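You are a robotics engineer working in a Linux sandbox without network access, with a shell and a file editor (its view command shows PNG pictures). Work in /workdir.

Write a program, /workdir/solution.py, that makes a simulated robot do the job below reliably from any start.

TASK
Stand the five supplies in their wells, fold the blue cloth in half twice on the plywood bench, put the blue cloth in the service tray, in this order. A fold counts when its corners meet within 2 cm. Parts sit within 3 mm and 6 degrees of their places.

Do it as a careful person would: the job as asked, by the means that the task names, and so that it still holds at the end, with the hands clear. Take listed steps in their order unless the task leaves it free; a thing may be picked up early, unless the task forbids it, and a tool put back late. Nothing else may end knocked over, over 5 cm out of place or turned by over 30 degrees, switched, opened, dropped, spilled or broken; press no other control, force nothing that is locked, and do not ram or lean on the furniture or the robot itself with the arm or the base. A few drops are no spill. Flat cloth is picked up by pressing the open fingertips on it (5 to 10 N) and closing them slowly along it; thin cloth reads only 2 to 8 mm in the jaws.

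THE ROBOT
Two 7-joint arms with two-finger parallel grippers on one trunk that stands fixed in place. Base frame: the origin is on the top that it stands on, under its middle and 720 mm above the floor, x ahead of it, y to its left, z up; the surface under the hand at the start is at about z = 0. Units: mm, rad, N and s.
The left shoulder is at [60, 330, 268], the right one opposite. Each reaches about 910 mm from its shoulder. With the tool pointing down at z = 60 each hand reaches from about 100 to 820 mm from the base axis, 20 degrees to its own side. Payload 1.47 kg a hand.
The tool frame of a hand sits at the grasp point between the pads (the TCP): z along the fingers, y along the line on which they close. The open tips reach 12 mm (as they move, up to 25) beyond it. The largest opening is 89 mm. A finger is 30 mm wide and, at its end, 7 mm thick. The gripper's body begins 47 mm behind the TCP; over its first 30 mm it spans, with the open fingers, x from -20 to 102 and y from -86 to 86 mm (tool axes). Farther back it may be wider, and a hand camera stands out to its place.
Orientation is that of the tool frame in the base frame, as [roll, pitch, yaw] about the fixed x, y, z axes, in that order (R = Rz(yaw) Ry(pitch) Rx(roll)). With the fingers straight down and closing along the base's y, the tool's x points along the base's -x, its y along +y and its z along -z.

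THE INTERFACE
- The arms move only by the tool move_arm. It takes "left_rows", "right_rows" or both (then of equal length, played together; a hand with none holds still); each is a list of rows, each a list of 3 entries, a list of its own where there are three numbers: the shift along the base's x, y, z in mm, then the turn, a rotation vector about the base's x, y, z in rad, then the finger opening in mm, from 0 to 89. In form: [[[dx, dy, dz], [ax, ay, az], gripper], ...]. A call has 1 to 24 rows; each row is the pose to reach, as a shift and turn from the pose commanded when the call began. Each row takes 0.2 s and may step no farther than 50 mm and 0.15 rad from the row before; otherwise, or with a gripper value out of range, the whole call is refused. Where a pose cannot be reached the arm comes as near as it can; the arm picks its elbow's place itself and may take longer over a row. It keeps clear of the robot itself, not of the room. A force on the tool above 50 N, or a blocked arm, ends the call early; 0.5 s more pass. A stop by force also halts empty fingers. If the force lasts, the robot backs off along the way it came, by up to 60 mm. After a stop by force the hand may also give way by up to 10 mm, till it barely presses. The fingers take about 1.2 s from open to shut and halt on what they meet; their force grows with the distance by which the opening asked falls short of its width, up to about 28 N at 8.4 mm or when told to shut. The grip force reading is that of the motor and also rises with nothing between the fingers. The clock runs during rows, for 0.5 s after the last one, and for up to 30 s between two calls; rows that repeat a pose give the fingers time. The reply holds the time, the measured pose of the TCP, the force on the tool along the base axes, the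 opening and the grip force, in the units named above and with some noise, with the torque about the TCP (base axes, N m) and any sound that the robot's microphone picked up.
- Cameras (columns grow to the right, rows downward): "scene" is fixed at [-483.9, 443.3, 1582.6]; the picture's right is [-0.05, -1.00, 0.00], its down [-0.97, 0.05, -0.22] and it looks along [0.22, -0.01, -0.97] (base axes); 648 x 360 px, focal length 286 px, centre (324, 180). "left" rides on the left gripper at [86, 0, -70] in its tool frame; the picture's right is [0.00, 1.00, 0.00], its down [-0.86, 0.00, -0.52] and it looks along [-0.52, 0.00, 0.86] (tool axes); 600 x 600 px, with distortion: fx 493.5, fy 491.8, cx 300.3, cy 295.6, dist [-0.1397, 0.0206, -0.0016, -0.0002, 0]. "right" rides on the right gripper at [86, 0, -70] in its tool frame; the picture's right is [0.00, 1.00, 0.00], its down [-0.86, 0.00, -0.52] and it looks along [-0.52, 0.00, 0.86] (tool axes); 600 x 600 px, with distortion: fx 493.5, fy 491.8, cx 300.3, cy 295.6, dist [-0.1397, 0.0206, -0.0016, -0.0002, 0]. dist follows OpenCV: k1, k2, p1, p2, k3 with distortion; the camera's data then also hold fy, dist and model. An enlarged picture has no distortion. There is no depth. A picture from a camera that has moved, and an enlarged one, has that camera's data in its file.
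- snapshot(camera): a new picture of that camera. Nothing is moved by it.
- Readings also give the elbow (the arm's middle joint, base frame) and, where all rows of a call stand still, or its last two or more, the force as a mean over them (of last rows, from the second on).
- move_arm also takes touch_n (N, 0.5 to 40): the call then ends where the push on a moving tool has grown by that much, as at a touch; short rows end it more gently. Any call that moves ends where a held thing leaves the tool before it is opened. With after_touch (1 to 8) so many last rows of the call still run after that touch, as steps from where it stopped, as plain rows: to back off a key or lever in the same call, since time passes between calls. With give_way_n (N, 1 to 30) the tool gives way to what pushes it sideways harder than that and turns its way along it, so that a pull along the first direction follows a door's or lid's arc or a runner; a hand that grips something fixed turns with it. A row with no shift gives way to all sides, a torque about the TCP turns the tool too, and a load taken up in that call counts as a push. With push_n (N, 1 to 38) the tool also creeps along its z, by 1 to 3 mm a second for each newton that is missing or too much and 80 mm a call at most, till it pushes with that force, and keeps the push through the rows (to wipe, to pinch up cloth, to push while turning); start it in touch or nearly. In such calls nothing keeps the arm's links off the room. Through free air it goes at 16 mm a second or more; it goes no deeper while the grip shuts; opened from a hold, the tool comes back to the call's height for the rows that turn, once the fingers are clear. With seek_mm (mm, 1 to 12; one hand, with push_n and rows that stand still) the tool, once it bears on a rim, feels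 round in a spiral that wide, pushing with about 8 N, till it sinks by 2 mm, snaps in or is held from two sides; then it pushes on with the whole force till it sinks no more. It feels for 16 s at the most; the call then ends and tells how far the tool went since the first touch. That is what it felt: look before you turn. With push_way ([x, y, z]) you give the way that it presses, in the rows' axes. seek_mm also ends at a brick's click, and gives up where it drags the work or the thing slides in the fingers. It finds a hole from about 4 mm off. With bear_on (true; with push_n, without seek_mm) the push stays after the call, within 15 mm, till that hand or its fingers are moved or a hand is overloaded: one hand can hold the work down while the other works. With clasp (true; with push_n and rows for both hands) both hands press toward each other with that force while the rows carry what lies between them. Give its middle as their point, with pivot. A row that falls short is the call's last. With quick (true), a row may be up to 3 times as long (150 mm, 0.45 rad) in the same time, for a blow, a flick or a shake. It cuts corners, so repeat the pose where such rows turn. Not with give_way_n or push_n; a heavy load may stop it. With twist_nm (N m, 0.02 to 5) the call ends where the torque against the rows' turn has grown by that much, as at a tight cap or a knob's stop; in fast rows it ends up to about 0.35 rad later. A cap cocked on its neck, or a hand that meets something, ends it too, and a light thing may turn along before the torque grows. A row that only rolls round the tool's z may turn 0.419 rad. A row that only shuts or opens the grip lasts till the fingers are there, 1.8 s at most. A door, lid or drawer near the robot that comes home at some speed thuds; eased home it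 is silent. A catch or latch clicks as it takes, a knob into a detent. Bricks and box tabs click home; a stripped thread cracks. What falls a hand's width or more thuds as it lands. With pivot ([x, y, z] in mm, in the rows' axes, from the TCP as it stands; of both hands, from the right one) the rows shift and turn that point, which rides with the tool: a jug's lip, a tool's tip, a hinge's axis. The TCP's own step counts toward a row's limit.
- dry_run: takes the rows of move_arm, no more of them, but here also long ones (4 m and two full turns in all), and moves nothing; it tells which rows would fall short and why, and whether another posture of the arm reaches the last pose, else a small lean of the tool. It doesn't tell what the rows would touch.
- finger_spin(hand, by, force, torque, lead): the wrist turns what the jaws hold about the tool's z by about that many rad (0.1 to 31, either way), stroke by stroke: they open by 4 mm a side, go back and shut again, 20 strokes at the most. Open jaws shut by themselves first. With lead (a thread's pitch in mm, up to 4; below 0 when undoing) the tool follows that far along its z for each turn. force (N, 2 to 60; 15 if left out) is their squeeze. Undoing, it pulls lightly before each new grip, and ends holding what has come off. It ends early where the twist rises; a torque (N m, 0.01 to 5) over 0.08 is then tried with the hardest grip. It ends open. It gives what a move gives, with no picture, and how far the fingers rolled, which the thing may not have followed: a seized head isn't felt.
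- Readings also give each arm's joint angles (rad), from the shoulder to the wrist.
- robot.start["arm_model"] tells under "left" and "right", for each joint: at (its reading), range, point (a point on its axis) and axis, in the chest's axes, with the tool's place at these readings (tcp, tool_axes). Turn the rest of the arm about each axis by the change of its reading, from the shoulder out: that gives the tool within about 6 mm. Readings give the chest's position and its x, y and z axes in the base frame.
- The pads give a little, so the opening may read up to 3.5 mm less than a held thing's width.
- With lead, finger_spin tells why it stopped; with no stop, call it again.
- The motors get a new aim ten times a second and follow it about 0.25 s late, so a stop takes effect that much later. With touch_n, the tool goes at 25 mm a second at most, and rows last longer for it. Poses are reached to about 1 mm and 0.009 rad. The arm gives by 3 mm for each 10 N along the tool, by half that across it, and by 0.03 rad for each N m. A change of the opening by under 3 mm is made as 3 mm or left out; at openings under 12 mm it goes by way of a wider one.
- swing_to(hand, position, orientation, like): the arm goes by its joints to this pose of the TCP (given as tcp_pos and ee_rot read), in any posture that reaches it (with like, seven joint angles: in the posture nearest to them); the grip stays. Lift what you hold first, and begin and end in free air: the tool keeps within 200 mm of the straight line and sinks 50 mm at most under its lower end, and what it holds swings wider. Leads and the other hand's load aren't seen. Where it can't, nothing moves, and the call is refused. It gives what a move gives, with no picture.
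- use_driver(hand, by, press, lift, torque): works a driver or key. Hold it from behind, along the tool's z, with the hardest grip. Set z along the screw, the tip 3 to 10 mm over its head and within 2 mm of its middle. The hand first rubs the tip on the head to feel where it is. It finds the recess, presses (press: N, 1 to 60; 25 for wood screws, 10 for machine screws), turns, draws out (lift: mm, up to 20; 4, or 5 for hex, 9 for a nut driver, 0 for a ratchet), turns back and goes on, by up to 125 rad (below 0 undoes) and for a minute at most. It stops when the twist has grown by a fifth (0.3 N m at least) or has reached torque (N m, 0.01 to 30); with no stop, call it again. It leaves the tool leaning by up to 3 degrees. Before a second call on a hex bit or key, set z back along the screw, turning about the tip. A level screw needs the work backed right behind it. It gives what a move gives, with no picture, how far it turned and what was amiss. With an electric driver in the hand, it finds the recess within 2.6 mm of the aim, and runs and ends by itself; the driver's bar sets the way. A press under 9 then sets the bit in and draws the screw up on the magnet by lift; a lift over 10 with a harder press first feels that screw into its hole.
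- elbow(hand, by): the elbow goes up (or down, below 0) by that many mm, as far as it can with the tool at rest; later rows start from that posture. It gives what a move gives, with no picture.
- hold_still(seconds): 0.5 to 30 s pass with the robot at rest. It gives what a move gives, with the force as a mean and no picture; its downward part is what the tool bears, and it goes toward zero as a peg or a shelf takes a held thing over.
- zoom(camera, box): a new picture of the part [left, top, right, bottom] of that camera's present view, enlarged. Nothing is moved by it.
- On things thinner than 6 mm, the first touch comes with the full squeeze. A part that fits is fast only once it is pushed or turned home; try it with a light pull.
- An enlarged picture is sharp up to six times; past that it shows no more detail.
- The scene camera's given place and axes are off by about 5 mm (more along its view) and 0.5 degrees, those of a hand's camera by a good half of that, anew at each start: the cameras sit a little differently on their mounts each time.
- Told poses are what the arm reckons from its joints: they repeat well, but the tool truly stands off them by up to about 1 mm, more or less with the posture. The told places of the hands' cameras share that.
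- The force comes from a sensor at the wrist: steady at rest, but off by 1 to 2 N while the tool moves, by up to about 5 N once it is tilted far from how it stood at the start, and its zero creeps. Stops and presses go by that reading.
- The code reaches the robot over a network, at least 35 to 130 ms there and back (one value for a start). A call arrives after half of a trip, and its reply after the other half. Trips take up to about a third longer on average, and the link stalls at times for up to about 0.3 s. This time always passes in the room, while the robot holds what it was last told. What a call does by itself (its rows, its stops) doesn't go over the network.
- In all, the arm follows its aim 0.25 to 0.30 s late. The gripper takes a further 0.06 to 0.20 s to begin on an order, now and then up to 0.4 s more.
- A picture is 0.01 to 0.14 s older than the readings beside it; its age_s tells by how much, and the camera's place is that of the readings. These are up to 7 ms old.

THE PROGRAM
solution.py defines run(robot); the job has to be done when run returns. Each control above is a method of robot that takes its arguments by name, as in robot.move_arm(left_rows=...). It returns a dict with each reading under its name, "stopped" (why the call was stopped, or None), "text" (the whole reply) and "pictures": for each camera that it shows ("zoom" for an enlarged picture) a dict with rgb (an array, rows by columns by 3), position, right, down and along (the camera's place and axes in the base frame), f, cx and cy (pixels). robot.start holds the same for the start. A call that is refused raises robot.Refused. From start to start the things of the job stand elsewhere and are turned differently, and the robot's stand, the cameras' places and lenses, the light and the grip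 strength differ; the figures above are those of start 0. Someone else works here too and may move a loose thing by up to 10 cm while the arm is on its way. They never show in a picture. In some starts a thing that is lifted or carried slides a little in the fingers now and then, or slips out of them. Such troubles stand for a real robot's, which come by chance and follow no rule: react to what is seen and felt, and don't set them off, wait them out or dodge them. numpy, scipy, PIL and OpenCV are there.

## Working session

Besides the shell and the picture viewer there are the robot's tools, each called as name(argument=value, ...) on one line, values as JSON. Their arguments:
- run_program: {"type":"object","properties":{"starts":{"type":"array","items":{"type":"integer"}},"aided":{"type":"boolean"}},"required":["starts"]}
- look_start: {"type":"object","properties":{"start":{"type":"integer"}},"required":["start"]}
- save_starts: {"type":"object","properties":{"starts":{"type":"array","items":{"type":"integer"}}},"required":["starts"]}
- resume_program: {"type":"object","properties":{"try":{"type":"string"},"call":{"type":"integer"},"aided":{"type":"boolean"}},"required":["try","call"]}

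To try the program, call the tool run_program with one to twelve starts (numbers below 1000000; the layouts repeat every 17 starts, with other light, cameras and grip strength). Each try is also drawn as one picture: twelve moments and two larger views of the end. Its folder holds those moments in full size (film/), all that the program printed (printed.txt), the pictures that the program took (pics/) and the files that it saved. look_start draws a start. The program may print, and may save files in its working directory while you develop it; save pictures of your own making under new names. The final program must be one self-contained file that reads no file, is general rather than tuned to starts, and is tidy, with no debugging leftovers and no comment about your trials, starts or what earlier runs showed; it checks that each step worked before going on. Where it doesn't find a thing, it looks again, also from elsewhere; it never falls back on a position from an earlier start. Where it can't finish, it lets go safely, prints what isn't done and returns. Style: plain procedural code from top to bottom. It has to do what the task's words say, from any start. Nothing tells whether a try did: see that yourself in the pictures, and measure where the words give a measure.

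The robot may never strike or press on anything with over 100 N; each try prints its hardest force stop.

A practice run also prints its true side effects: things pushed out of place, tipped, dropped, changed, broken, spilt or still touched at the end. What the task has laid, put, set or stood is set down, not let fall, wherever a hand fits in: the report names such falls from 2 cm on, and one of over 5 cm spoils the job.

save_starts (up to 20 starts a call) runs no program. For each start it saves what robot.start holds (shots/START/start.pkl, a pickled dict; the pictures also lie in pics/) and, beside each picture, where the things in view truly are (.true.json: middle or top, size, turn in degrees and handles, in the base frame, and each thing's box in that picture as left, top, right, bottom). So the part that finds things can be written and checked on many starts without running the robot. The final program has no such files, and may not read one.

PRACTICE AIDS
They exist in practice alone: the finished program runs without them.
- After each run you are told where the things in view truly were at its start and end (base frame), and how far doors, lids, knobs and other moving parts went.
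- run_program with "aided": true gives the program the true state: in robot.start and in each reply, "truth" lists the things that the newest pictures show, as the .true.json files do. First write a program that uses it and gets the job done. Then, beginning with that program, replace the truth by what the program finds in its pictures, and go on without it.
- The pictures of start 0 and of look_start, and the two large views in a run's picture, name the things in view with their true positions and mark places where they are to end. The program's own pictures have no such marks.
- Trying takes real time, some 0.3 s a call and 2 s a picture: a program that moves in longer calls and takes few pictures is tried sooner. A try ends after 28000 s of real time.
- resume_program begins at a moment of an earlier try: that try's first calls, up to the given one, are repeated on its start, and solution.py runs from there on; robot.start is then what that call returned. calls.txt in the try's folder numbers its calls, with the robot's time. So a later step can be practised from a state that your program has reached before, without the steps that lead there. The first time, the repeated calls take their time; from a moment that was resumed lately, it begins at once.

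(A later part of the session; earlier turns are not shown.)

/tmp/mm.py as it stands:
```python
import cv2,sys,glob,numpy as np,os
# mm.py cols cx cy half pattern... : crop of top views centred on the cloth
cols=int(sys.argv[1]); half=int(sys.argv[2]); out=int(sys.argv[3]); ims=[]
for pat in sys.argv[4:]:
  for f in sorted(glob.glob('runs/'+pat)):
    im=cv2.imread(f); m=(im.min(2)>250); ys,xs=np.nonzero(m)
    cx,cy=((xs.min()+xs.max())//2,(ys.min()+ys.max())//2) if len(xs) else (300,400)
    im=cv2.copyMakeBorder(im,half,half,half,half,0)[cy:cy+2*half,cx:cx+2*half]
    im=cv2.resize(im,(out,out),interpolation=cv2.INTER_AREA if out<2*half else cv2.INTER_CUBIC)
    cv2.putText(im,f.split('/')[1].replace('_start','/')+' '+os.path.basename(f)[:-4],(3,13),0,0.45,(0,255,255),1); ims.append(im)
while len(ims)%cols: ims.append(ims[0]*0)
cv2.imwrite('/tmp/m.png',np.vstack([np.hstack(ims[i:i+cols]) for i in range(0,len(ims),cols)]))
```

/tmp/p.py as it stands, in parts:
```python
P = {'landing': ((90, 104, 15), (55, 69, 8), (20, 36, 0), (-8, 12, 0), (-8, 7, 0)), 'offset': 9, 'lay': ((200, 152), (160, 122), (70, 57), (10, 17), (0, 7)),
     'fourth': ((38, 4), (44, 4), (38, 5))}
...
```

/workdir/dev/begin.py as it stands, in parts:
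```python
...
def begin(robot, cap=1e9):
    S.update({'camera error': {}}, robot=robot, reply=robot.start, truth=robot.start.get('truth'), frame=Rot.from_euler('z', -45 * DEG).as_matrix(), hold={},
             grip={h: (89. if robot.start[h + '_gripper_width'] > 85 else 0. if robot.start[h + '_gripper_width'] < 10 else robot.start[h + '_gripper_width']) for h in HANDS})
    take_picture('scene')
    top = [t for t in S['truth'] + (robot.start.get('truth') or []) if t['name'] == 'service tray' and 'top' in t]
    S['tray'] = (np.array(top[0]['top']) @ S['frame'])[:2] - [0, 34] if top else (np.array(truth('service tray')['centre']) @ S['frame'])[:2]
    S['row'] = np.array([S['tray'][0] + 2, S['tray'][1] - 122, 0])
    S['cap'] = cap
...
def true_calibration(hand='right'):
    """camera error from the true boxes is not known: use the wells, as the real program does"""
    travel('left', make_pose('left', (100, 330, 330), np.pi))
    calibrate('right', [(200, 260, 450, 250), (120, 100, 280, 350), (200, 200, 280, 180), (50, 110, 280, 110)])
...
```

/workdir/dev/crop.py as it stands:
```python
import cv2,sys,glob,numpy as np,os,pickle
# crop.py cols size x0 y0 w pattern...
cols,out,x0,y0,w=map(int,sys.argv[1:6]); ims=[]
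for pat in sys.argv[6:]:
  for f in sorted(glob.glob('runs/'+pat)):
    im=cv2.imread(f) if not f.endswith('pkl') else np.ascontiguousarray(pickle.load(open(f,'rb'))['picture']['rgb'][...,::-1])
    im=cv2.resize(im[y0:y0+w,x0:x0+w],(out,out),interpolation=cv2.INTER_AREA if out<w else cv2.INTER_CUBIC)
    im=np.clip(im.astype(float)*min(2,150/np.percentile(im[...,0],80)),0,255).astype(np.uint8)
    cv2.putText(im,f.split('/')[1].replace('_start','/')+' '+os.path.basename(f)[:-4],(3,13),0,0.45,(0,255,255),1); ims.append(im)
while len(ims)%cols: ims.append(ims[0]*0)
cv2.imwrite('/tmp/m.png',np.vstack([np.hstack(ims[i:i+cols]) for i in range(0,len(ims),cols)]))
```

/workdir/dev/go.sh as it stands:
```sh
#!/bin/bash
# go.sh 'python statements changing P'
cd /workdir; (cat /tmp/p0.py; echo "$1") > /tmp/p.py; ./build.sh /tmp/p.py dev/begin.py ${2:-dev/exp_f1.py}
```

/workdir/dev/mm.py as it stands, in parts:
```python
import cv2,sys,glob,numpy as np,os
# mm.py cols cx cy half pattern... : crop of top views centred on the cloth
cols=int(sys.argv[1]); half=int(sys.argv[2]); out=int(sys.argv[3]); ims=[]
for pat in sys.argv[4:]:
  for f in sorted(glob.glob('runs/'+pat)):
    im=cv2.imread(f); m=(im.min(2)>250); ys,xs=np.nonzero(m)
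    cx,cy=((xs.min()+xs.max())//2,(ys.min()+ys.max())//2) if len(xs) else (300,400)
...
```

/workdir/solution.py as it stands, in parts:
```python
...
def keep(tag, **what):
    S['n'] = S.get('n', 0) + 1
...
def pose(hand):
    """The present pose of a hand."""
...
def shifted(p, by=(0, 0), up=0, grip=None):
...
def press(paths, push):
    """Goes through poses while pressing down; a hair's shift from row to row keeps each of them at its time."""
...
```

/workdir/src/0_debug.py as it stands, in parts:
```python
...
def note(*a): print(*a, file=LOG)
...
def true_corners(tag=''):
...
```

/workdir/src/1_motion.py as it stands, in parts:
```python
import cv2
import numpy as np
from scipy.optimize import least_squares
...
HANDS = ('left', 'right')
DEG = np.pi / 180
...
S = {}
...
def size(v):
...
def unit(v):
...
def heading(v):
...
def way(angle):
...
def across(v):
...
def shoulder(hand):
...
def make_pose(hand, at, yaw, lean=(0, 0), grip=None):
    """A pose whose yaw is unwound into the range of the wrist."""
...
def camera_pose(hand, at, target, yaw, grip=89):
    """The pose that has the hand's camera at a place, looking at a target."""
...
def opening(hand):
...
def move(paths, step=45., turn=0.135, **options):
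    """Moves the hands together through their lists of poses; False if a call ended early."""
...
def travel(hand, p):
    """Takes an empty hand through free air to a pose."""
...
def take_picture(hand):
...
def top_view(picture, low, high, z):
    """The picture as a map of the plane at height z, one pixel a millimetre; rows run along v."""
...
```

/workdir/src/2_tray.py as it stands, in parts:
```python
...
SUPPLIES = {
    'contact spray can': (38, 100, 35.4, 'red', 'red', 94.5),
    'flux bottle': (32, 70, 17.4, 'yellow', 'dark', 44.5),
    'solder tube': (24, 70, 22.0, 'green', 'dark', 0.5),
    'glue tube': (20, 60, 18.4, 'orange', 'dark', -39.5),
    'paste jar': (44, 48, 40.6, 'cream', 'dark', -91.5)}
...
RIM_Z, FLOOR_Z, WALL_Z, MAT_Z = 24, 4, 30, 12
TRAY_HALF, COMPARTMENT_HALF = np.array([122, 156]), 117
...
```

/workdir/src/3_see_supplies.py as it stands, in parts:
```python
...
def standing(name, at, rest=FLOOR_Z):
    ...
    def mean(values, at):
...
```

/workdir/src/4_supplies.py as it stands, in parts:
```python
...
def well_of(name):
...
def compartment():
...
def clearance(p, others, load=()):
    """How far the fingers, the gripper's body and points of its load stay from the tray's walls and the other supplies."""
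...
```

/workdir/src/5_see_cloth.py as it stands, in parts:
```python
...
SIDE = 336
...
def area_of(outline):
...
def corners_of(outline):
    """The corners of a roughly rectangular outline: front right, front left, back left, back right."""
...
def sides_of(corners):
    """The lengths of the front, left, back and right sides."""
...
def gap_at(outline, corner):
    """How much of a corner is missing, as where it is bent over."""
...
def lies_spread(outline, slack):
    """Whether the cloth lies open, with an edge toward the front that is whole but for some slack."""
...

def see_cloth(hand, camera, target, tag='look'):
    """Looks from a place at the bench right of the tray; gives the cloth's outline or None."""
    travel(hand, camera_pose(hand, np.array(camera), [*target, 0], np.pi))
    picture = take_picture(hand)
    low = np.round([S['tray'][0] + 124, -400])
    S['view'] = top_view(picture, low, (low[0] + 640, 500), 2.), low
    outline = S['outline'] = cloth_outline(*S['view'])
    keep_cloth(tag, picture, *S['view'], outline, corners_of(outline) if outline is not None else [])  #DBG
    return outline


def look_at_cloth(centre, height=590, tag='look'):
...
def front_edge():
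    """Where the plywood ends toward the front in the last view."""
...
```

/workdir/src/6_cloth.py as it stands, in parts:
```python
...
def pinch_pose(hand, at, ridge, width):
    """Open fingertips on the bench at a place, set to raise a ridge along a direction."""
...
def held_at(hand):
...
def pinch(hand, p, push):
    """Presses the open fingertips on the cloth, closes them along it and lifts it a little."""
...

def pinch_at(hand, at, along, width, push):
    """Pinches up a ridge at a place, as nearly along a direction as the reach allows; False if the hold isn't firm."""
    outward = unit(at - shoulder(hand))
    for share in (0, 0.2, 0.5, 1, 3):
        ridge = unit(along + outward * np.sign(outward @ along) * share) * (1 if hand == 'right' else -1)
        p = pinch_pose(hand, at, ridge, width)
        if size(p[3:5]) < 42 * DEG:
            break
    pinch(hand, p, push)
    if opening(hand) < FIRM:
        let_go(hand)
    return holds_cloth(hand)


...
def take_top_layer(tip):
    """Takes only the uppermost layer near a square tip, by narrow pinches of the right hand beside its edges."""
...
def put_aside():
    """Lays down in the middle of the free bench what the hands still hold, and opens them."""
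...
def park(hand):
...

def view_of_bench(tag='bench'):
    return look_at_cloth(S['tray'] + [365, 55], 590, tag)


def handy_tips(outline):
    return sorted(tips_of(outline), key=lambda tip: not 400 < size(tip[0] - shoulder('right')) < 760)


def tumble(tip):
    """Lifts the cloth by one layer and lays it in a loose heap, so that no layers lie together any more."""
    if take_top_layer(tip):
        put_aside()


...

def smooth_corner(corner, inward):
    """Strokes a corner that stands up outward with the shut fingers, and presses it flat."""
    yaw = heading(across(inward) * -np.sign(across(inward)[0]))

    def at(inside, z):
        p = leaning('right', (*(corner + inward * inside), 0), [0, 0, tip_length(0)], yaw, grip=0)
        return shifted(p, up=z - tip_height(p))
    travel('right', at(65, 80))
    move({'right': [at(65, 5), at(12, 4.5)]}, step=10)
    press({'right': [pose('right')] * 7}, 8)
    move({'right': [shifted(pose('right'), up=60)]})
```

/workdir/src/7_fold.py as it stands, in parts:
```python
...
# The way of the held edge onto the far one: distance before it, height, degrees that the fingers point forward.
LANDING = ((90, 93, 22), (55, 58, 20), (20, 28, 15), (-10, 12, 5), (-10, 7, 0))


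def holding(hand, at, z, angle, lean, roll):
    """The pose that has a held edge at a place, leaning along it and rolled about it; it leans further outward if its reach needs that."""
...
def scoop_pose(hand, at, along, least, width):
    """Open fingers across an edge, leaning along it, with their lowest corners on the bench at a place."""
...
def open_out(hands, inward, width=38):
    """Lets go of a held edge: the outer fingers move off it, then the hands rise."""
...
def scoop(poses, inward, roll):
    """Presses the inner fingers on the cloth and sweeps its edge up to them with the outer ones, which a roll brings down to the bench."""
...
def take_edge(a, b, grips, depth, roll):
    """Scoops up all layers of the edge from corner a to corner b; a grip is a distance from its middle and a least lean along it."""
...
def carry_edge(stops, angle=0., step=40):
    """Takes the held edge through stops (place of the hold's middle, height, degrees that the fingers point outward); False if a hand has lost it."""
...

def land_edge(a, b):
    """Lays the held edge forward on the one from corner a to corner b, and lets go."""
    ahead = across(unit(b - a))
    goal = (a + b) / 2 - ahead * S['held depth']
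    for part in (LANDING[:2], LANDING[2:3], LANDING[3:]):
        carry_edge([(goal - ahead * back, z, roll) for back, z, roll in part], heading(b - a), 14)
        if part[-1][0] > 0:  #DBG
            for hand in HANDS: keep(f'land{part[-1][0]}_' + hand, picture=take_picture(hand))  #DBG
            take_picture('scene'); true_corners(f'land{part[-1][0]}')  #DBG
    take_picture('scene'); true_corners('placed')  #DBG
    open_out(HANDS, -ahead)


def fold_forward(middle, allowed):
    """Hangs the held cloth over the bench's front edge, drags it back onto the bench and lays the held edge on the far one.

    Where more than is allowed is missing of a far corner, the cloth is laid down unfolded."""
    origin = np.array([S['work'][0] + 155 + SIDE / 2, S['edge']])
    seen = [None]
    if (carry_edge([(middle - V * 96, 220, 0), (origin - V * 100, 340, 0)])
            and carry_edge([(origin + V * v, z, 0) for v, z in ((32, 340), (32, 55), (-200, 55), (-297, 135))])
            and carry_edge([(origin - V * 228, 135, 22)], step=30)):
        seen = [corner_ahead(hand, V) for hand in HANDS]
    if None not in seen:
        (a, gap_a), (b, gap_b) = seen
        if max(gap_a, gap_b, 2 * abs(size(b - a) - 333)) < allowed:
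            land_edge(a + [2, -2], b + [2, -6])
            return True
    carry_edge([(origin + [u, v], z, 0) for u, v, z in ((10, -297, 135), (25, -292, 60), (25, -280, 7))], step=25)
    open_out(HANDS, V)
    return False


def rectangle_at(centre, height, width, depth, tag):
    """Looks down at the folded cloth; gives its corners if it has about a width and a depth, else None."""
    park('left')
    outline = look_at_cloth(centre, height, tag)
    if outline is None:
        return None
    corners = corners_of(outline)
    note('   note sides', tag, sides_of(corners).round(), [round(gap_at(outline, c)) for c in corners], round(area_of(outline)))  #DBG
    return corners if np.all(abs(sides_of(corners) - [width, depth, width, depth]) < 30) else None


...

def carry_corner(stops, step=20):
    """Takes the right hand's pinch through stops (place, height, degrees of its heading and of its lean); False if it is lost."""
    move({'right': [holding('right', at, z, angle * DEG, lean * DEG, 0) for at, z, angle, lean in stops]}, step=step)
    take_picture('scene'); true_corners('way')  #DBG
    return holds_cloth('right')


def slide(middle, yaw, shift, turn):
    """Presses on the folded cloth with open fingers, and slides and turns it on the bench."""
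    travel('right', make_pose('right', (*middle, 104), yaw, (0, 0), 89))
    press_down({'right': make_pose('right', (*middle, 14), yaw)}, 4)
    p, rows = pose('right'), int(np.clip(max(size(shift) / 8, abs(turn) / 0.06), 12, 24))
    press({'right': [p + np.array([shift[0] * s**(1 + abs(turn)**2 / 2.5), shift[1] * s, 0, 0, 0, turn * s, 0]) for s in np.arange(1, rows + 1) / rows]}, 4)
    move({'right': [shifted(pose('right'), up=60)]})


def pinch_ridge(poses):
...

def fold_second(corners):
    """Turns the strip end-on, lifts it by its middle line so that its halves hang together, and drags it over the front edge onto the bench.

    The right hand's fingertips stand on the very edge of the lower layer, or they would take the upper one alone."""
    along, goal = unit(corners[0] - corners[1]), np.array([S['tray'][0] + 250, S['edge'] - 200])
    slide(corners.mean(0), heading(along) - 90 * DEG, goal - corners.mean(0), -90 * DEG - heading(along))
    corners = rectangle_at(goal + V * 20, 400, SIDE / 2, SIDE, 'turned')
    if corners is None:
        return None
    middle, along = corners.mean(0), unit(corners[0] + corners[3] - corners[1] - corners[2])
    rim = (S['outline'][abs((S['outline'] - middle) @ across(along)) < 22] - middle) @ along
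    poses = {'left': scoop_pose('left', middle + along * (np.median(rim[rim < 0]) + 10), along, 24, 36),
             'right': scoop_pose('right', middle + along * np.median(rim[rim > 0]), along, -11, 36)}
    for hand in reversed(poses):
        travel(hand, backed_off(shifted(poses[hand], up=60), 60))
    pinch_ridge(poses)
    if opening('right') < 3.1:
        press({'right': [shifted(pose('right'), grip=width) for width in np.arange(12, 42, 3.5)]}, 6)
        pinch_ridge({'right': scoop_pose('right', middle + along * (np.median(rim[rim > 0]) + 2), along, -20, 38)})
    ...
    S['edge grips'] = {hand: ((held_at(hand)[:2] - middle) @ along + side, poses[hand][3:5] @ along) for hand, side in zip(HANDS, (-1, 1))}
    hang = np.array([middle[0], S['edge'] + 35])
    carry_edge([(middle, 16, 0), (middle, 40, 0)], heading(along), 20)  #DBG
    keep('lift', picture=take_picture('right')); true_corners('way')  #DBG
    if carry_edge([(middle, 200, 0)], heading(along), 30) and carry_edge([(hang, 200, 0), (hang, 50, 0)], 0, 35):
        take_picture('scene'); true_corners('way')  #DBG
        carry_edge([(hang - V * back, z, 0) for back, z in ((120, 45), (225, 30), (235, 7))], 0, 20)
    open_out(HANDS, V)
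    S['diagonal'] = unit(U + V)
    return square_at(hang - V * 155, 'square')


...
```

```bash
cd /workdir; mkdir -p dev/old/v9; cp src/*.py dev/old/v9/; python3 - <<'E'
import re
def sub(path, old, new):
    s=open(path).read(); assert s.count(old)==1, (path, old, s.count(old)); open(path,'w').write(s.replace(old,new))
f='src/5_see_cloth.py'
sub(f,'''def see_cloth(hand, camera, target, tag='look'):
    """Looks from a place at the bench right of the tray; gives the cloth's outline or None."""
    travel(hand, camera_pose(hand, np.array(camera), [*target, 0], np.pi))
    picture = take_picture(hand)
    low = np.round([S['tray'][0] + 124, -400])
    S['view'] = top_view(picture, low, (low[0] + 640, 500), 2.), low
''','''def see_cloth(hand, camera, target, tag='look'):
    """Looks from a place at the bench right of the tray, or into the tray; gives the cloth's outline or None."""
    travel(hand, camera_pose(hand, np.array(camera), [*target, 0], np.pi))
    picture = take_picture(hand)
    in_tray = target[0] < S['tray'][0] + TRAY_HALF[0]
    low = np.round([S['tray'][0] + (-170 if in_tray else 124), -400])
    S['view'] = top_view(picture, low, (low[0] + 640, 500), 3. + FLOOR_Z * in_tray), low
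''')
f='src/6_cloth.py'
sub(f,'''def pinch_at(hand, at, along, width, push):
    """Pinches up a ridge at a place, as nearly along a direction as the reach allows; False if the hold isn't firm."""
    outward = unit(at - shoulder(hand))
    for share in (0, 0.2, 0.5, 1, 3):
        ridge = unit(along + outward * np.sign(outward @ along) * share) * (1 if hand == 'right' else -1)
        p = pinch_pose(hand, at, ridge, width)
        if size(p[3:5]) < 42 * DEG:
            break
    pinch(hand, p, push)
''','''def clears_tray(p):
    """Whether the hand, with its camera and wrist, keeps off the tray and the supplies in its wells."""
    upper = [[x, y, z] for x, y, z in product((-40, 30, 102), (-45, 0, 45), (-47, -77))] + list(product((-45, 45), (-45, 0, 45), (-130, -190)))
    return clearance(p, {name: standing(name, well_of(name)) for name in SUPPLIES}, upper) > 6


def pinch_at(hand, at, along, width, push):
    """Pinches up a ridge at a place, as nearly along a direction as reach and room allow; False if the hold isn't firm."""
    outward = unit(at - shoulder(hand)) * np.sign((at - shoulder(hand)) @ along)
    poses = [pinch_pose(hand, at, unit(along + outward * share) * sign, width)
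             for share in (0, 0.2, 0.5, 1, 3) for sign in ((1, -1) if hand == 'right' else (-1, 1))]
    poses = [p for p in poses if clears_tray(p)]
    note('   note clear poses', len(poses))  #DBG
    if not poses:
        return False
    pinch(hand, min(poses, key=lambda p: max(size(p[3:5]), 42 * DEG)), push)
''')
sub(f,'''def smooth_corner(corner, inward):
    """Strokes a corner that stands up outward with the shut fingers, and presses it flat."""
''','''def smooth_corner(corner, inward, layers=1):
    """Strokes a corner outward with the shut fingers, and presses it flat."""
''')
sub(f,'''    move({'right': [at(65, 5), at(12, 4.5)]}, step=10)''','''    move({'right': [at(65, 4.3 + 0.7 * layers), at(12, 3.8 + 0.7 * layers)]}, step=10)''')
sub(f,'''def view_of_bench(tag='bench'):
    return look_at_cloth(S['tray'] + [365, 55], 590, tag)
''','''def view_of_bench(tag='bench'):
    """The cloth's outline from high over the free bench; where it isn't seen, from other places too."""
    for offset in ((365, 55), (300, -130), (500, 100)):
        outline = look_at_cloth(S['tray'] + offset, 590, tag)
        if outline is not None:
            return outline
    return None
''')
sub('src/1_motion.py','import cv2\nimport numpy','from itertools import product\n\nimport cv2\nimport numpy')
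f='src/7_fold.py'
s=open(f).read()
i=s.index('def land_edge'); j=s.index('def fold_forward')
s=s[:i]+'''def land_edge(a, b):
    """Lays the held edge forward on the one from corner a to corner b, and lets go."""
    ahead = across(unit(b - a))
    goal = (a + b) / 2 - ahead * S['held depth']
    carry_edge([(goal - ahead * back, z, roll) for back, z, roll in LANDING], heading(b - a), 14)
    take_picture('scene'); true_corners('placed')  #DBG
    open_out(HANDS, -ahead)


'''+s[j:]
s=s.replace("land_edge(a + [2, -2], b + [2, -6])","land_edge(a + [1, -5], b + [1, -8])")
i=s.index('def rectangle_at'); j=s.index('def carry_corner')
s=s[:i]+'''def rectangle_at(centre, sides, tag):
    """Looks down at the folded cloth; gives its corners if it has about a width and a depth, else None."""
    outline = look_at_cloth(centre, 250 + max(sides) / 2, tag)
    if outline is None:
        return None
    corners = corners_of(outline)
    note('   note sides', tag, sides_of(corners).round(), [round(gap_at(outline, c)) for c in corners], round(area_of(outline)))  #DBG
    return corners if np.all(abs(sides_of(corners) - [*sides, *sides]) < 30) else None


def finish_fold(centre, sides, free, slack, tag):
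    """Smooths the free corners of a fold; gives all its corners, or None where the outline shows that the layers don't meet."""
    park('left')
    corners = rectangle_at(centre, sides, 'raw' + tag)
    if corners is None:
        return None
    for k in free:
        smooth_corner(corners[k], unit(unit(corners[k - 1] - corners[k]) + unit(corners[k + 1] - corners[k])), 4 // len(free))
    corners = rectangle_at(centre, sides, tag)
    if corners is None:
        return None
    misfit = max(*(sides_of(corners) - [*sides, *sides]), *[gap_at(S['outline'], corners[k]) for k in free])
    note('   note misfit', tag, round(misfit, 1))  #DBG
    if tag == 'square' and P.get('near'):  #DBG
        outline = S['outline']; see_cloth('right', (*(corners[0] - 18), 180), corners[0] - 18, 'near'); S['outline'] = outline  #DBG
    return corners if misfit < slack else None


def fold_first(folded, slack):
    """Spreads the cloth, which may lie folded, and folds it in half; gives the corners of the strip, or None."""
    shakes = smoothings = scoops = turns = hems = 0
    while shakes < 11 and scoops < 11:
        park('left')
        outline = view_of_bench()
        if outline is None:
            return None
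        if 'edge' not in S:
            S['edge'] = front_edge()
            S['work'] = np.array([max(S['tray'][0], 345), min(S['edge'], 368)])
        whole = lies_spread(outline, 14)
        if not whole and (hems == 2 or not lies_spread(outline, 70)):
            (tumble if folded else shake_out)(outline)
            shakes, smoothings, hems, folded = shakes + 1, 0, 0, not folded
            continue
        corners = corners_of(outline)
        b, a = corners[:2]
        bent = [corner for corner in (a, b) if gap_at(outline, corner) > 12]
        if whole and bent and smoothings < 1:
            for corner in bent:
                smooth_corner(corner, unit(unit(a + b - 2 * corner) - across(unit(b - a))))
            smoothings += 1
            continue
        depth, roll = ((28, 1.2), (34, 1.5), (40, 1.0))[(scoops - turns) % 3]
        scoops += 1
        apart = size(b - a) / 2 - (38 if whole else 54)
        if take_edge(a, b, {'left': (-apart, 8), 'right': (apart, 0)}, depth, roll):
            if fold_forward((a + b) / 2, (14 + 4 * turns) * whole):
                return finish_fold(np.array([S['work'][0] + 323, S['edge'] - 150]), (SIDE, SIDE / 2 - 3), (0, 1), slack + 2, 'strip')
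            turns, smoothings, hems = turns + 1, 0, hems + (not whole)
    return None


'''+s[j:]
s=s.replace("make_pose('right', (*middle, 14), yaw)","make_pose('right', (*middle, 17), yaw)")
s=s.replace("def fold_second(corners):","def fold_second(corners, slack):")
s=s.replace("rectangle_at(goal + V * 20, 400, SIDE / 2, SIDE, 'turned')","rectangle_at(goal + V * 20, (SIDE / 2, SIDE), 'turned')")
s=s.replace('''    middle, along = corners.mean(0), unit(corners[0] + corners[3] - corners[1] - corners[2])
''','''    along = unit(corners[0] + corners[3] - corners[1] - corners[2])
    middle = corners.mean(0) + across(along) * 3
''')
i=s.index("    S['diagonal'] = unit(U + V)")
s=s[:i]+'''    return finish_fold(hang - V * 155, (SIDE / 2, SIDE / 2), (0,), slack, 'square')


def draw_in(corners):
    """Turns the square so that its closed corner points at the tray, and draws it in by that corner; False if that fails."""
    line, start = way(5 * DEG), compartment() + [290, 68]
    corners = np.roll(corners, 2, 0)
    for depth, roll in ((34, 6), (40, 7), (30, 8)):
        turn = heading(line) - heading(corners[2] - corners[0])
        slide(corners.mean(0), 225 * DEG - turn / 2, start - corners.mean(0), turn)
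        corners = rectangle_at(start - [10, 20], (SIDE / 2, SIDE / 2), 'ready')
        if corners is None:
            return False
        corners = np.roll(corners, -np.argmin(corners @ line), 0)
        inward = unit(corners[2] - corners[0])
        scoop({'right': scoop_pose('right', corners[0] + inward * (depth / 2 - 2), across(inward), 0, depth + 4)}, inward, roll)
        at = held_at('right')[:2]
        note('   note corner', opening('right'))  #DBG
        if carry_corner([(at, 25, 95), (at - line * 10, 55, 95)]):
            carry_corner([(compartment() + [u, v], z, angle) for u, v, z, angle in WAY_IN])
            open_out(['right'], unit(U + V), 20)
            return True
        open_out(['right'], line)
    return False


def stow(corners):
    """Puts the folded square in the tray and slides it clear of the walls; False if it doesn't lie there folded."""
    if not draw_in(corners):
        return False
    for again in (True, True, False):
        outline = see_cloth('right', (*(compartment() + [50, 60]), 340), compartment(), 'tray')
        if outline is None:
            return False
        corners = corners_of(outline)
        note('   note in tray', (corners - compartment()).round().tolist(), sides_of(corners).round(), [round(gap_at(outline, c)) for c in corners])  #DBG
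        square = np.all(abs(sides_of(corners) - SIDE / 2) < 26)
        if square and abs(outline - compartment()).max() < COMPARTMENT_HALF - 4 + 12 * (not again):
            return True
        if not square or not again:
            break
        turn = S['row'][2] - heading(corners[0] + corners[3] - corners[1] - corners[2])
        slide(corners.mean(0), 225 * DEG - turn / 2, compartment() - corners.mean(0), turn)
    if pinch_at('right', outline.mean(0), U, 36, 10):
        put_aside()
    return False
'''
s=s.replace('''def carry_corner(stops, step=20):
    """Takes the right hand's pinch through stops (place, height, degrees of its heading and of its lean); False if it is lost."""
    move({'right': [holding('right', at, z, angle * DEG, lean * DEG, 0) for at, z, angle, lean in stops]}, step=step)''','''def carry_corner(stops):
    """Takes the right hand's pinch through stops (place, height, degrees of its heading); False if it is lost."""
    move({'right': [holding('right', at, z, angle * DEG, 0, 0) for at, z, angle in stops]}, step=16)''')
s=s.replace('''(-10, 7, 0))
''','''(-10, 7, 0))
# The way of the closed corner into the tray, which leaves the square in line with it: place from its middle, height, degrees of heading.
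WAY_IN = ((100, 53, 65, 95), (40, 48, 62, 95), (-40, 42, 48, 98), (-67, 22, 36, 105), (-65, -35, 20, 125), (-63, -62, 11, 133))
''')
open(f,'w').write(s)
f='src/6_cloth.py'
sub(f,'''def tumble(tip):
    """Lifts the cloth by one layer and lays it in a loose heap, so that no layers lie together any more."""
    if take_top_layer(tip):
''','''def tumble(outline):
    """Lifts the cloth by one layer at a square tip and lays it in a loose heap, so that no layers lie together any more."""
    if take_top_layer(min(handy_tips(outline)[:4], key=lambda tip: abs(tip[2] - 0.25) - tip[0] @ (U + V) / 4000)):
''')
E
cat > dev/exp_cloth.py <<'E'

def run(robot):
    begin(robot, P['cap'])
    try:
        true_calibration()
        corners = fold_first(False, 25)
        corners = None if corners is None else fold_second(corners, 25)
        print('stowed', corners is not None and stow(corners))
    except Late:
        print('late')
E
sed -n '/^def fold_second/,/^def draw_in/p' src/7_fold.py; cat dev/errs.py; cat build.sh
```

```text
def fold_second(corners, slack):
    """Turns the strip end-on, lifts it by its middle line so that its halves hang together, and drags it over the front edge onto the bench.

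    The right hand's fingertips stand on the very edge of the lower layer, or they would take the upper one alone."""
    along, goal = unit(corners[0] - corners[1]), np.array([S['tray'][0] + 250, S['edge'] - 200])
    slide(corners.mean(0), heading(along) - 90 * DEG, goal - corners.mean(0), -90 * DEG - heading(along))
    corners = rectangle_at(goal + V * 20, (SIDE / 2, SIDE), 'turned')
    if corners is None:
        return None
    along = unit(corners[0] + corners[3] - corners[1] - corners[2])
    middle = corners.mean(0) + across(along) * 3
    rim = (S['outline'][abs((S['outline'] - middle) @ across(along)) < 22] - middle) @ along
    poses = {'left': scoop_pose('left', middle + along * (np.median(rim[rim < 0]) + 10), along, 24, 36),
             'right': scoop_pose('right', middle + along * np.median(rim[rim > 0]), along, -11, 36)}
    for hand in reversed(poses):
        travel(hand, backed_off(shifted(poses[hand], up=60), 60))
    pinch_ridge(poses)
    if opening('right') < 3.1:
        press({'right': [shifted(pose('right'), grip=width) for width in np.arange(12, 42, 3.5)]}, 6)
        pinch_ridge({'right': scoop_pose('right', middle + along * (np.median(rim[rim > 0]) + 2), along, -20, 38)})
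    for hand in HANDS:
        note_hold(hand)
    S['edge grips'] = {hand: ((held_at(hand)[:2] - middle) @ along + side, poses[hand][3:5] @ along) for hand, side in zip(HANDS, (-1, 1))}
    hang = np.array([middle[0], S['edge'] + 35])
    carry_edge([(middle, 16, 0), (middle, 40, 0)], heading(along), 20)  #DBG
    keep('lift', picture=take_picture('right')); true_corners('way')  #DBG
    if carry_edge([(middle, 200, 0)], heading(along), 30) and carry_edge([(hang, 200, 0), (hang, 50, 0)], 0, 35):
        take_picture('scene'); true_corners('way')  #DBG
        carry_edge([(hang - V * back, z, 0) for back, z in ((120, 45), (225, 30), (235, 7))], 0, 20)
    open_out(HANDS, V)
    return finish_fold(hang - V * 155, (SIDE / 2, SIDE / 2), (0,), slack, 'square')


def draw_in(corners):
import sys,re,json,numpy as np,glob,os
# per run: strip offsets (top - bottom) and square offsets in the square's own frame
np.set_printoptions(precision=0,suppress=True,linewidth=200)
def rows(run):
    out=[]
    for l in open(f'runs/{run}/log.txt'):
        m=re.match(r'\s+CLOTH (\w+) (\d+) (\[\[.*\]\]) ',l)
        if m: out.append((m[1],int(m[2]),np.array(json.loads(m[3]),float)))
        m=re.match(r'\s+note sides (\w+) (.*)',l)
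        if m: out.append(('sides',m[1],m[2]))
    return out
f=lambda a:'('+','.join(f'{x:3.0f}' for x in a)+')'
for run in sys.argv[1:]:
    order=None; line=run[:3]+run[9:].rjust(5)
    for tag,t,C in rows(run):
        if tag=='ahead':
            top=np.argsort(-C[:,2])[:2]; bot=[k for k in range(4) if k not in top]
            tl,tr=sorted(top,key=lambda k:C[k,0]); bl,br=sorted(bot,key=lambda k:C[k,0]); order=[tl,bl,br,tr]
        if order is None and tag in('way','square','strip'): order=json.loads(os.environ.get('ORDER','[1,2,3,0]'))
        if tag=='strip':
            c=C[order]; line+=f'\n   {t:4d} strip  L{f(c[0]-c[1])} R{f(c[3]-c[2])} {max(np.linalg.norm(c[0]-c[1]),np.linalg.norm(c[3]-c[2])):3.0f}'
        if tag in('square','ready','tray'):
            c=C[order]; a=np.radians({'square':int(os.environ.get('DIAG',45)),'ready':28,'tray':45}[tag]); d=c[:,:2]-c[1:3,:2].mean(0)
            x,y=[np.array([np.cos(a+s),np.sin(a+s)]) for s in (-np.pi/4,np.pi/4)]
            loc=np.column_stack([d@x,d@y,c[:,2]])
            D=np.linalg.norm(c[:,None]-c,axis=2).max(); D2=np.linalg.norm(c[:,None,:2]-c[:,:2],axis=2).max()
            line+=f'\n   {t:4d} {tag:6s} '+' '.join(n+f(p) for n,p in zip(('TL','BL','BR','TR'),loc))+f' max {D:3.0f} flat {D2:3.0f}'
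        if tag=='sides' and t!='ready': line+='  '+C.replace(', ',',').replace('. ',' ')[:34]
    print(line)
#!/bin/bash
cd /workdir; cat src/0_debug.py src/[1-8]_*.py ${@:-src/9_main.py} > solution.py; python3 -c "import solution"; rm -f log.txt
```

```bash
cd /workdir; python3 dev/crop.py 4 400 100 200 400 '107_start74/K*down.pkl' '107_start74/K*lift.pkl' '107_start73/K*down.pkl' '107_start67/K*down.pkl' '107_start75/K*down.pkl' '107_start72/K*down.pkl' '107_start72/K*lift.pkl'; cp /tmp/m.png /tmp/m1.png; python3 dev/mm.py 3 190 450 '107_start7[345]/K*turned.png'; grep -A14 "note sides turned" runs/107_start74/log.txt | cut -c1-150; grep -A12 "note pinched napkin 4.4 2.9" runs/107_start74/log.txt | cut -c1-150
```

```text
   note sides turned [165. 340. 168. 340.] [0, 2, 8, 6] 56631
 192.3 swing r [710.8 167.6 145.9] l[-10.9  -0.1] y180 F[-0.4  0.1  0.1] w88.9 T[-21. -49.   0.] q[-0.2, 0.5, 0.1, 1.6, 0.1, 1.2, 0.6]
 193.7  r [709.3 166.4 145.6] l[-11.2   0.3] y180 F[0.1 0.1 0. ] w35.6 T[-28.  28.  10.] q[-0.2, 0.5, 0.1, 1.6, 0.1, 1.2, 0.6]
 196.8 swing l [524.5 168.4 143.7] l[24.  -0.2] y180 F[-0.4  0.5 -0.2] w38.0 T[-78. -64. -30.] q[1.0, 0.7, -0.1, 1.5, -0.0, 0.6, 0.2]
 199.2  l [549.2 166.1  35.1] l[24.1  0.2] y180 F[-0.6  0.4  0. ] w35.1 T[-57. -85. -20.] q[1.0, 1.0, -0.1, 1.3, -0.0, 0.4, 0.2]
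 199.2  r [697.8 167.3  34. ] l[-11.   -0.2] y180 F[0.1 0.2 0. ] w35.6 T[-35.  21.  10.] q[-0.2, 0.6, 0.1, 1.7, 0.1, 1.0, 0.6]
 201.6  l [551.  165.7  30.1] l[24.5  0.1] y180 F[-1.8  0.9  6.2] w35.1 T[-57. -14. -20.] q[1.0, 1.0, -0.1, 1.3, -0.0, 0.4, 0.2]
 201.6  r [699.2 168.4  28.5] l[-10.8  -0.1] y180 F[-1.1 -0.8  6.2] w35.6 T[-71.  14. -10.] q[-0.2, 0.7, 0.1, 1.7, 0.1, 0.9, 0.6]
 211.1  l [551.7 165.5  30.3] l[24.6 -0.1] y180 F[-0.5 -0.2  6.9] w4.4 T[-57.  14. -20.] q[1.0, 1.0, -0.1, 1.3, -0.0, 0.4, 0.2]
 211.1  r [700.2 168.1  28.5] l[-10.6  -0.3] y180 F[-0.1 -0.1  6.1] w2.9 T[-64.  -7.   0.] q[-0.2, 0.7, 0.1, 1.7, 0.1, 0.9, 0.6]
   note pinched napkin 4.4 2.9
 213.9  r [700.2 168.6  27.4] l[-10.7  -0.2] y180 F[0.5 0.4 4. ] w40.3 T[-7. -7. 10.] q[-0.2, 0.7, 0.1, 1.7, 0.1, 0.9, 0.6]
 215.8  r [701.5 165.7  32.1] l[-20.  -0.] y180 F[-0.   0.1 -0.1] w37.2 T[-21.   7.  20.] q[-0.3, 0.8, 0.1, 1.5, 0.1, 1.2, 0.6]
 218.2  r [702.8 166.5  29.5] l[-19.9   0.1] y180 F[-1.1 -0.8  6.2] w37.7 T[-92.  64.  10.] q[-0.3, 0.8, 0.1, 1.5, 0.1, 1.2, 0.6]
 227.9  r [703.7 166.9  29.5] l[-20.    0.3] y180 F[-1.3 -1.   6.3] w2.3 T[-71.  42.  10.] q[-0.3, 0.8, 0.1, 1.5, 0.1, 1.2, 0.6]
   note pinched napkin 4.4 2.9
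 213.9  r [700.2 168.6  27.4] l[-10.7  -0.2] y180 F[0.5 0.4 4. ] w40.3 T[-7. -7. 10.] q[-0.2, 0.7, 0.1, 1.7, 0.1, 0.9, 0.6]
 215.8  r [701.5 165.7  32.1] l[-20.  -0.] y180 F[-0.   0.1 -0.1] w37.2 T[-21.   7.  20.] q[-0.3, 0.8, 0.1, 1.5, 0.1, 1.2, 0.6]
 218.2  r [702.8 166.5  29.5] l[-19.9   0.1] y180 F[-1.1 -0.8  6.2] w37.7 T[-92.  64.  10.] q[-0.3, 0.8, 0.1, 1.5, 0.1, 1.2, 0.6]
 227.9  r [703.7 166.9  29.5] l[-20.    0.3] y180 F[-1.3 -1.   6.3] w2.3 T[-71.  42.  10.] q[-0.3, 0.8, 0.1, 1.5, 0.1, 1.2, 0.6]
   note pinched napkin 4.4 2.3
 229.2  l [548.9 167.9  58.1] l[23.5  0.1] y180 F[-0.4  0.1 -0.6] w4.4 T[ -14. -113.  -10.] q[1.0, 0.9, -0.1, 1.3, -0.0, 0.5, 0.2]
 229.2  r [699.3 165.5  59.5] l[-11.3  -0.2] y180 F[ 0.1  0.3 -0.4] w2.3 T[-42.  42.  10.] q[-0.2, 0.6, 0.1, 1.7, 0.1, 1.0, 0.6]
   CLOTH way 229 [[699, 20, 9], [698, 309, 3], [694, 325, 7], [705, 23, 9]] [289, 17, 302, 7, 306, 286] 0.44 47.0
 231.2  l [550.8 167.2 225.2] l[23.8  0.1] y180 F[-0.4  0.9 -0.6] w4.4 T[-64. -92. -40.] q[1.0, 0.7, -0.1, 1.2, -0.0, 0.8, 0.2]
 231.2  r [701.3 167.3 224.8] l[-11.   -0.1] y180 F[ 0.3  0.  -0.2] w2.3 T[-14.  57.   0.] q[-0.2, 0.4, 0.1, 1.5, 0.1, 1.4, 0.6]
 234.3  l [551.2 402.   75.5] l[24.  -0.1] y180 F[-0.   0.3 -0.6] w4.4 T[-28. -28. -20.] q[0.6, 0.9, 0.0, 1.3, 0.1, 0.5, -0.3]
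 234.3  r [697.3 398.5  71. ] l[-2.5 11.6] y180 F[ 0.1 -0.2 -0.8] w2.3 T[35. 35.  0.] q[0.1, 1.0, 0.1, 1.0, 0.1, 1.0, 0.9]
```

View /tmp/m1.png

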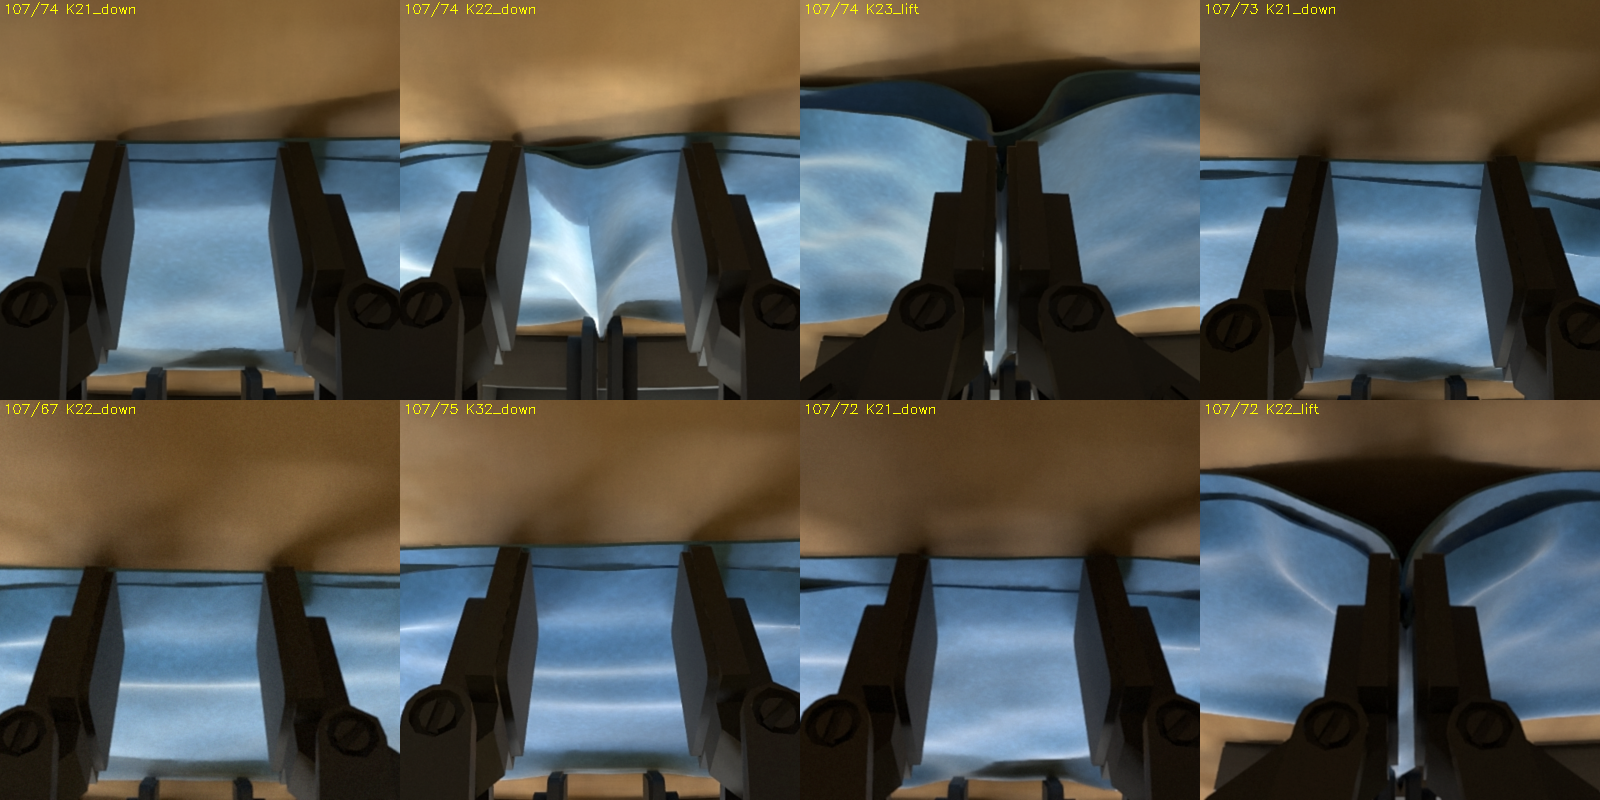

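View /tmp/m.png

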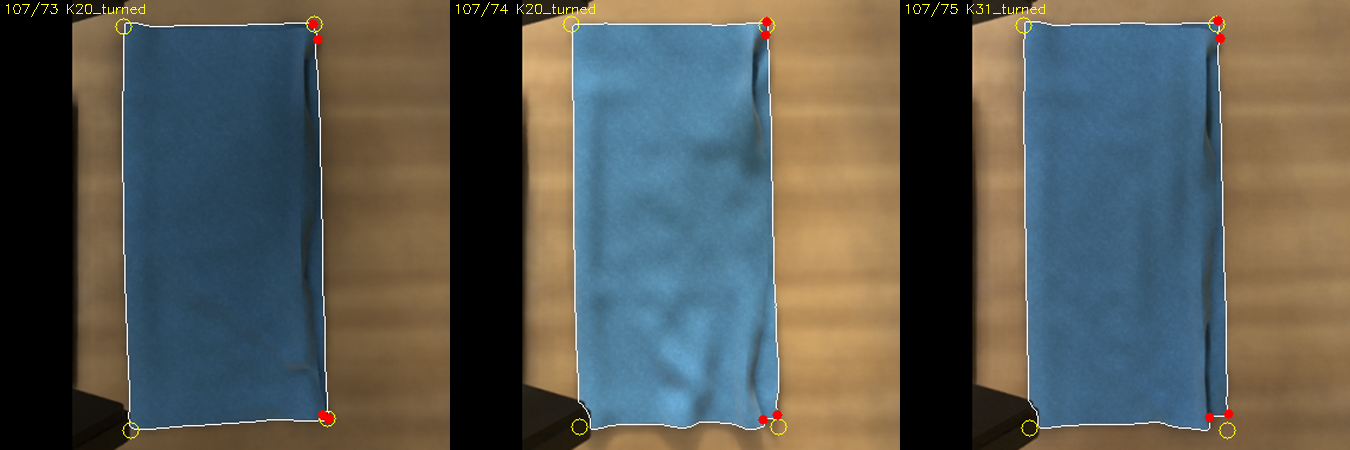

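```bash
cd /workdir; python3 - <<'E'
def sub(path, old, new):
    s=open(path).read(); assert s.count(old)==1, (path, old, s.count(old)); open(path,'w').write(s.replace(old,new))
f='src/7_fold.py'
sub(f,'''    if opening('right') < 3.1:
        press({'right': [shifted(pose('right'), grip=width) for width in np.arange(12, 42, 3.5)]}, 6)
        pinch_ridge({'right': scoop_pose('right', middle + along * (np.median(rim[rim > 0]) + 2), along, -20, 38)})
''','''    for further, lean, width in ((0, -14, 50), (-3, -20, 56)):
        if opening('right') < 3.1:
            press({'right': [shifted(pose('right'), grip=w) for w in np.arange(12, 46, 3.5)]}, 6)
            pinch_ridge({'right': scoop_pose('right', middle + along * (np.median(rim[rim > 0]) + further), along, lean, width)})
''')
sub(f,'''    carry_edge([(middle, 16, 0), (middle, 40, 0)], heading(along), 20)  #DBG
    keep('lift', picture=take_picture('right')); true_corners('way')  #DBG
    if carry_edge([(middle, 200, 0)], heading(along), 30) and''','''    if carry_edge([(middle, z, 0) for z in (16, 40, 200)], heading(along), 25) and''')
s=open('dev/errs.py').read()
s=s.replace("if tag=='strip':","if tag in('strip','rawstrip'):").replace("{t:4d} strip  L","{t:4d} {tag[:6]:6s} L").replace("if tag in('square','ready','tray'):","if tag in('rawsquare','square','ready','tray'):").replace("'ready':28","'rawsquare':45,'ready':5").replace("{tag:6s} '+","{tag[:6]:6s} '+")
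open('dev/errs.py','w').write(s)
E
dev/go.sh "P.update(cap=410, near=1)" dev/exp_cloth.py; python3 -m pyflakes solution.py 2>&1 | head
```

```text
python3.13: No module named pyflakes
```

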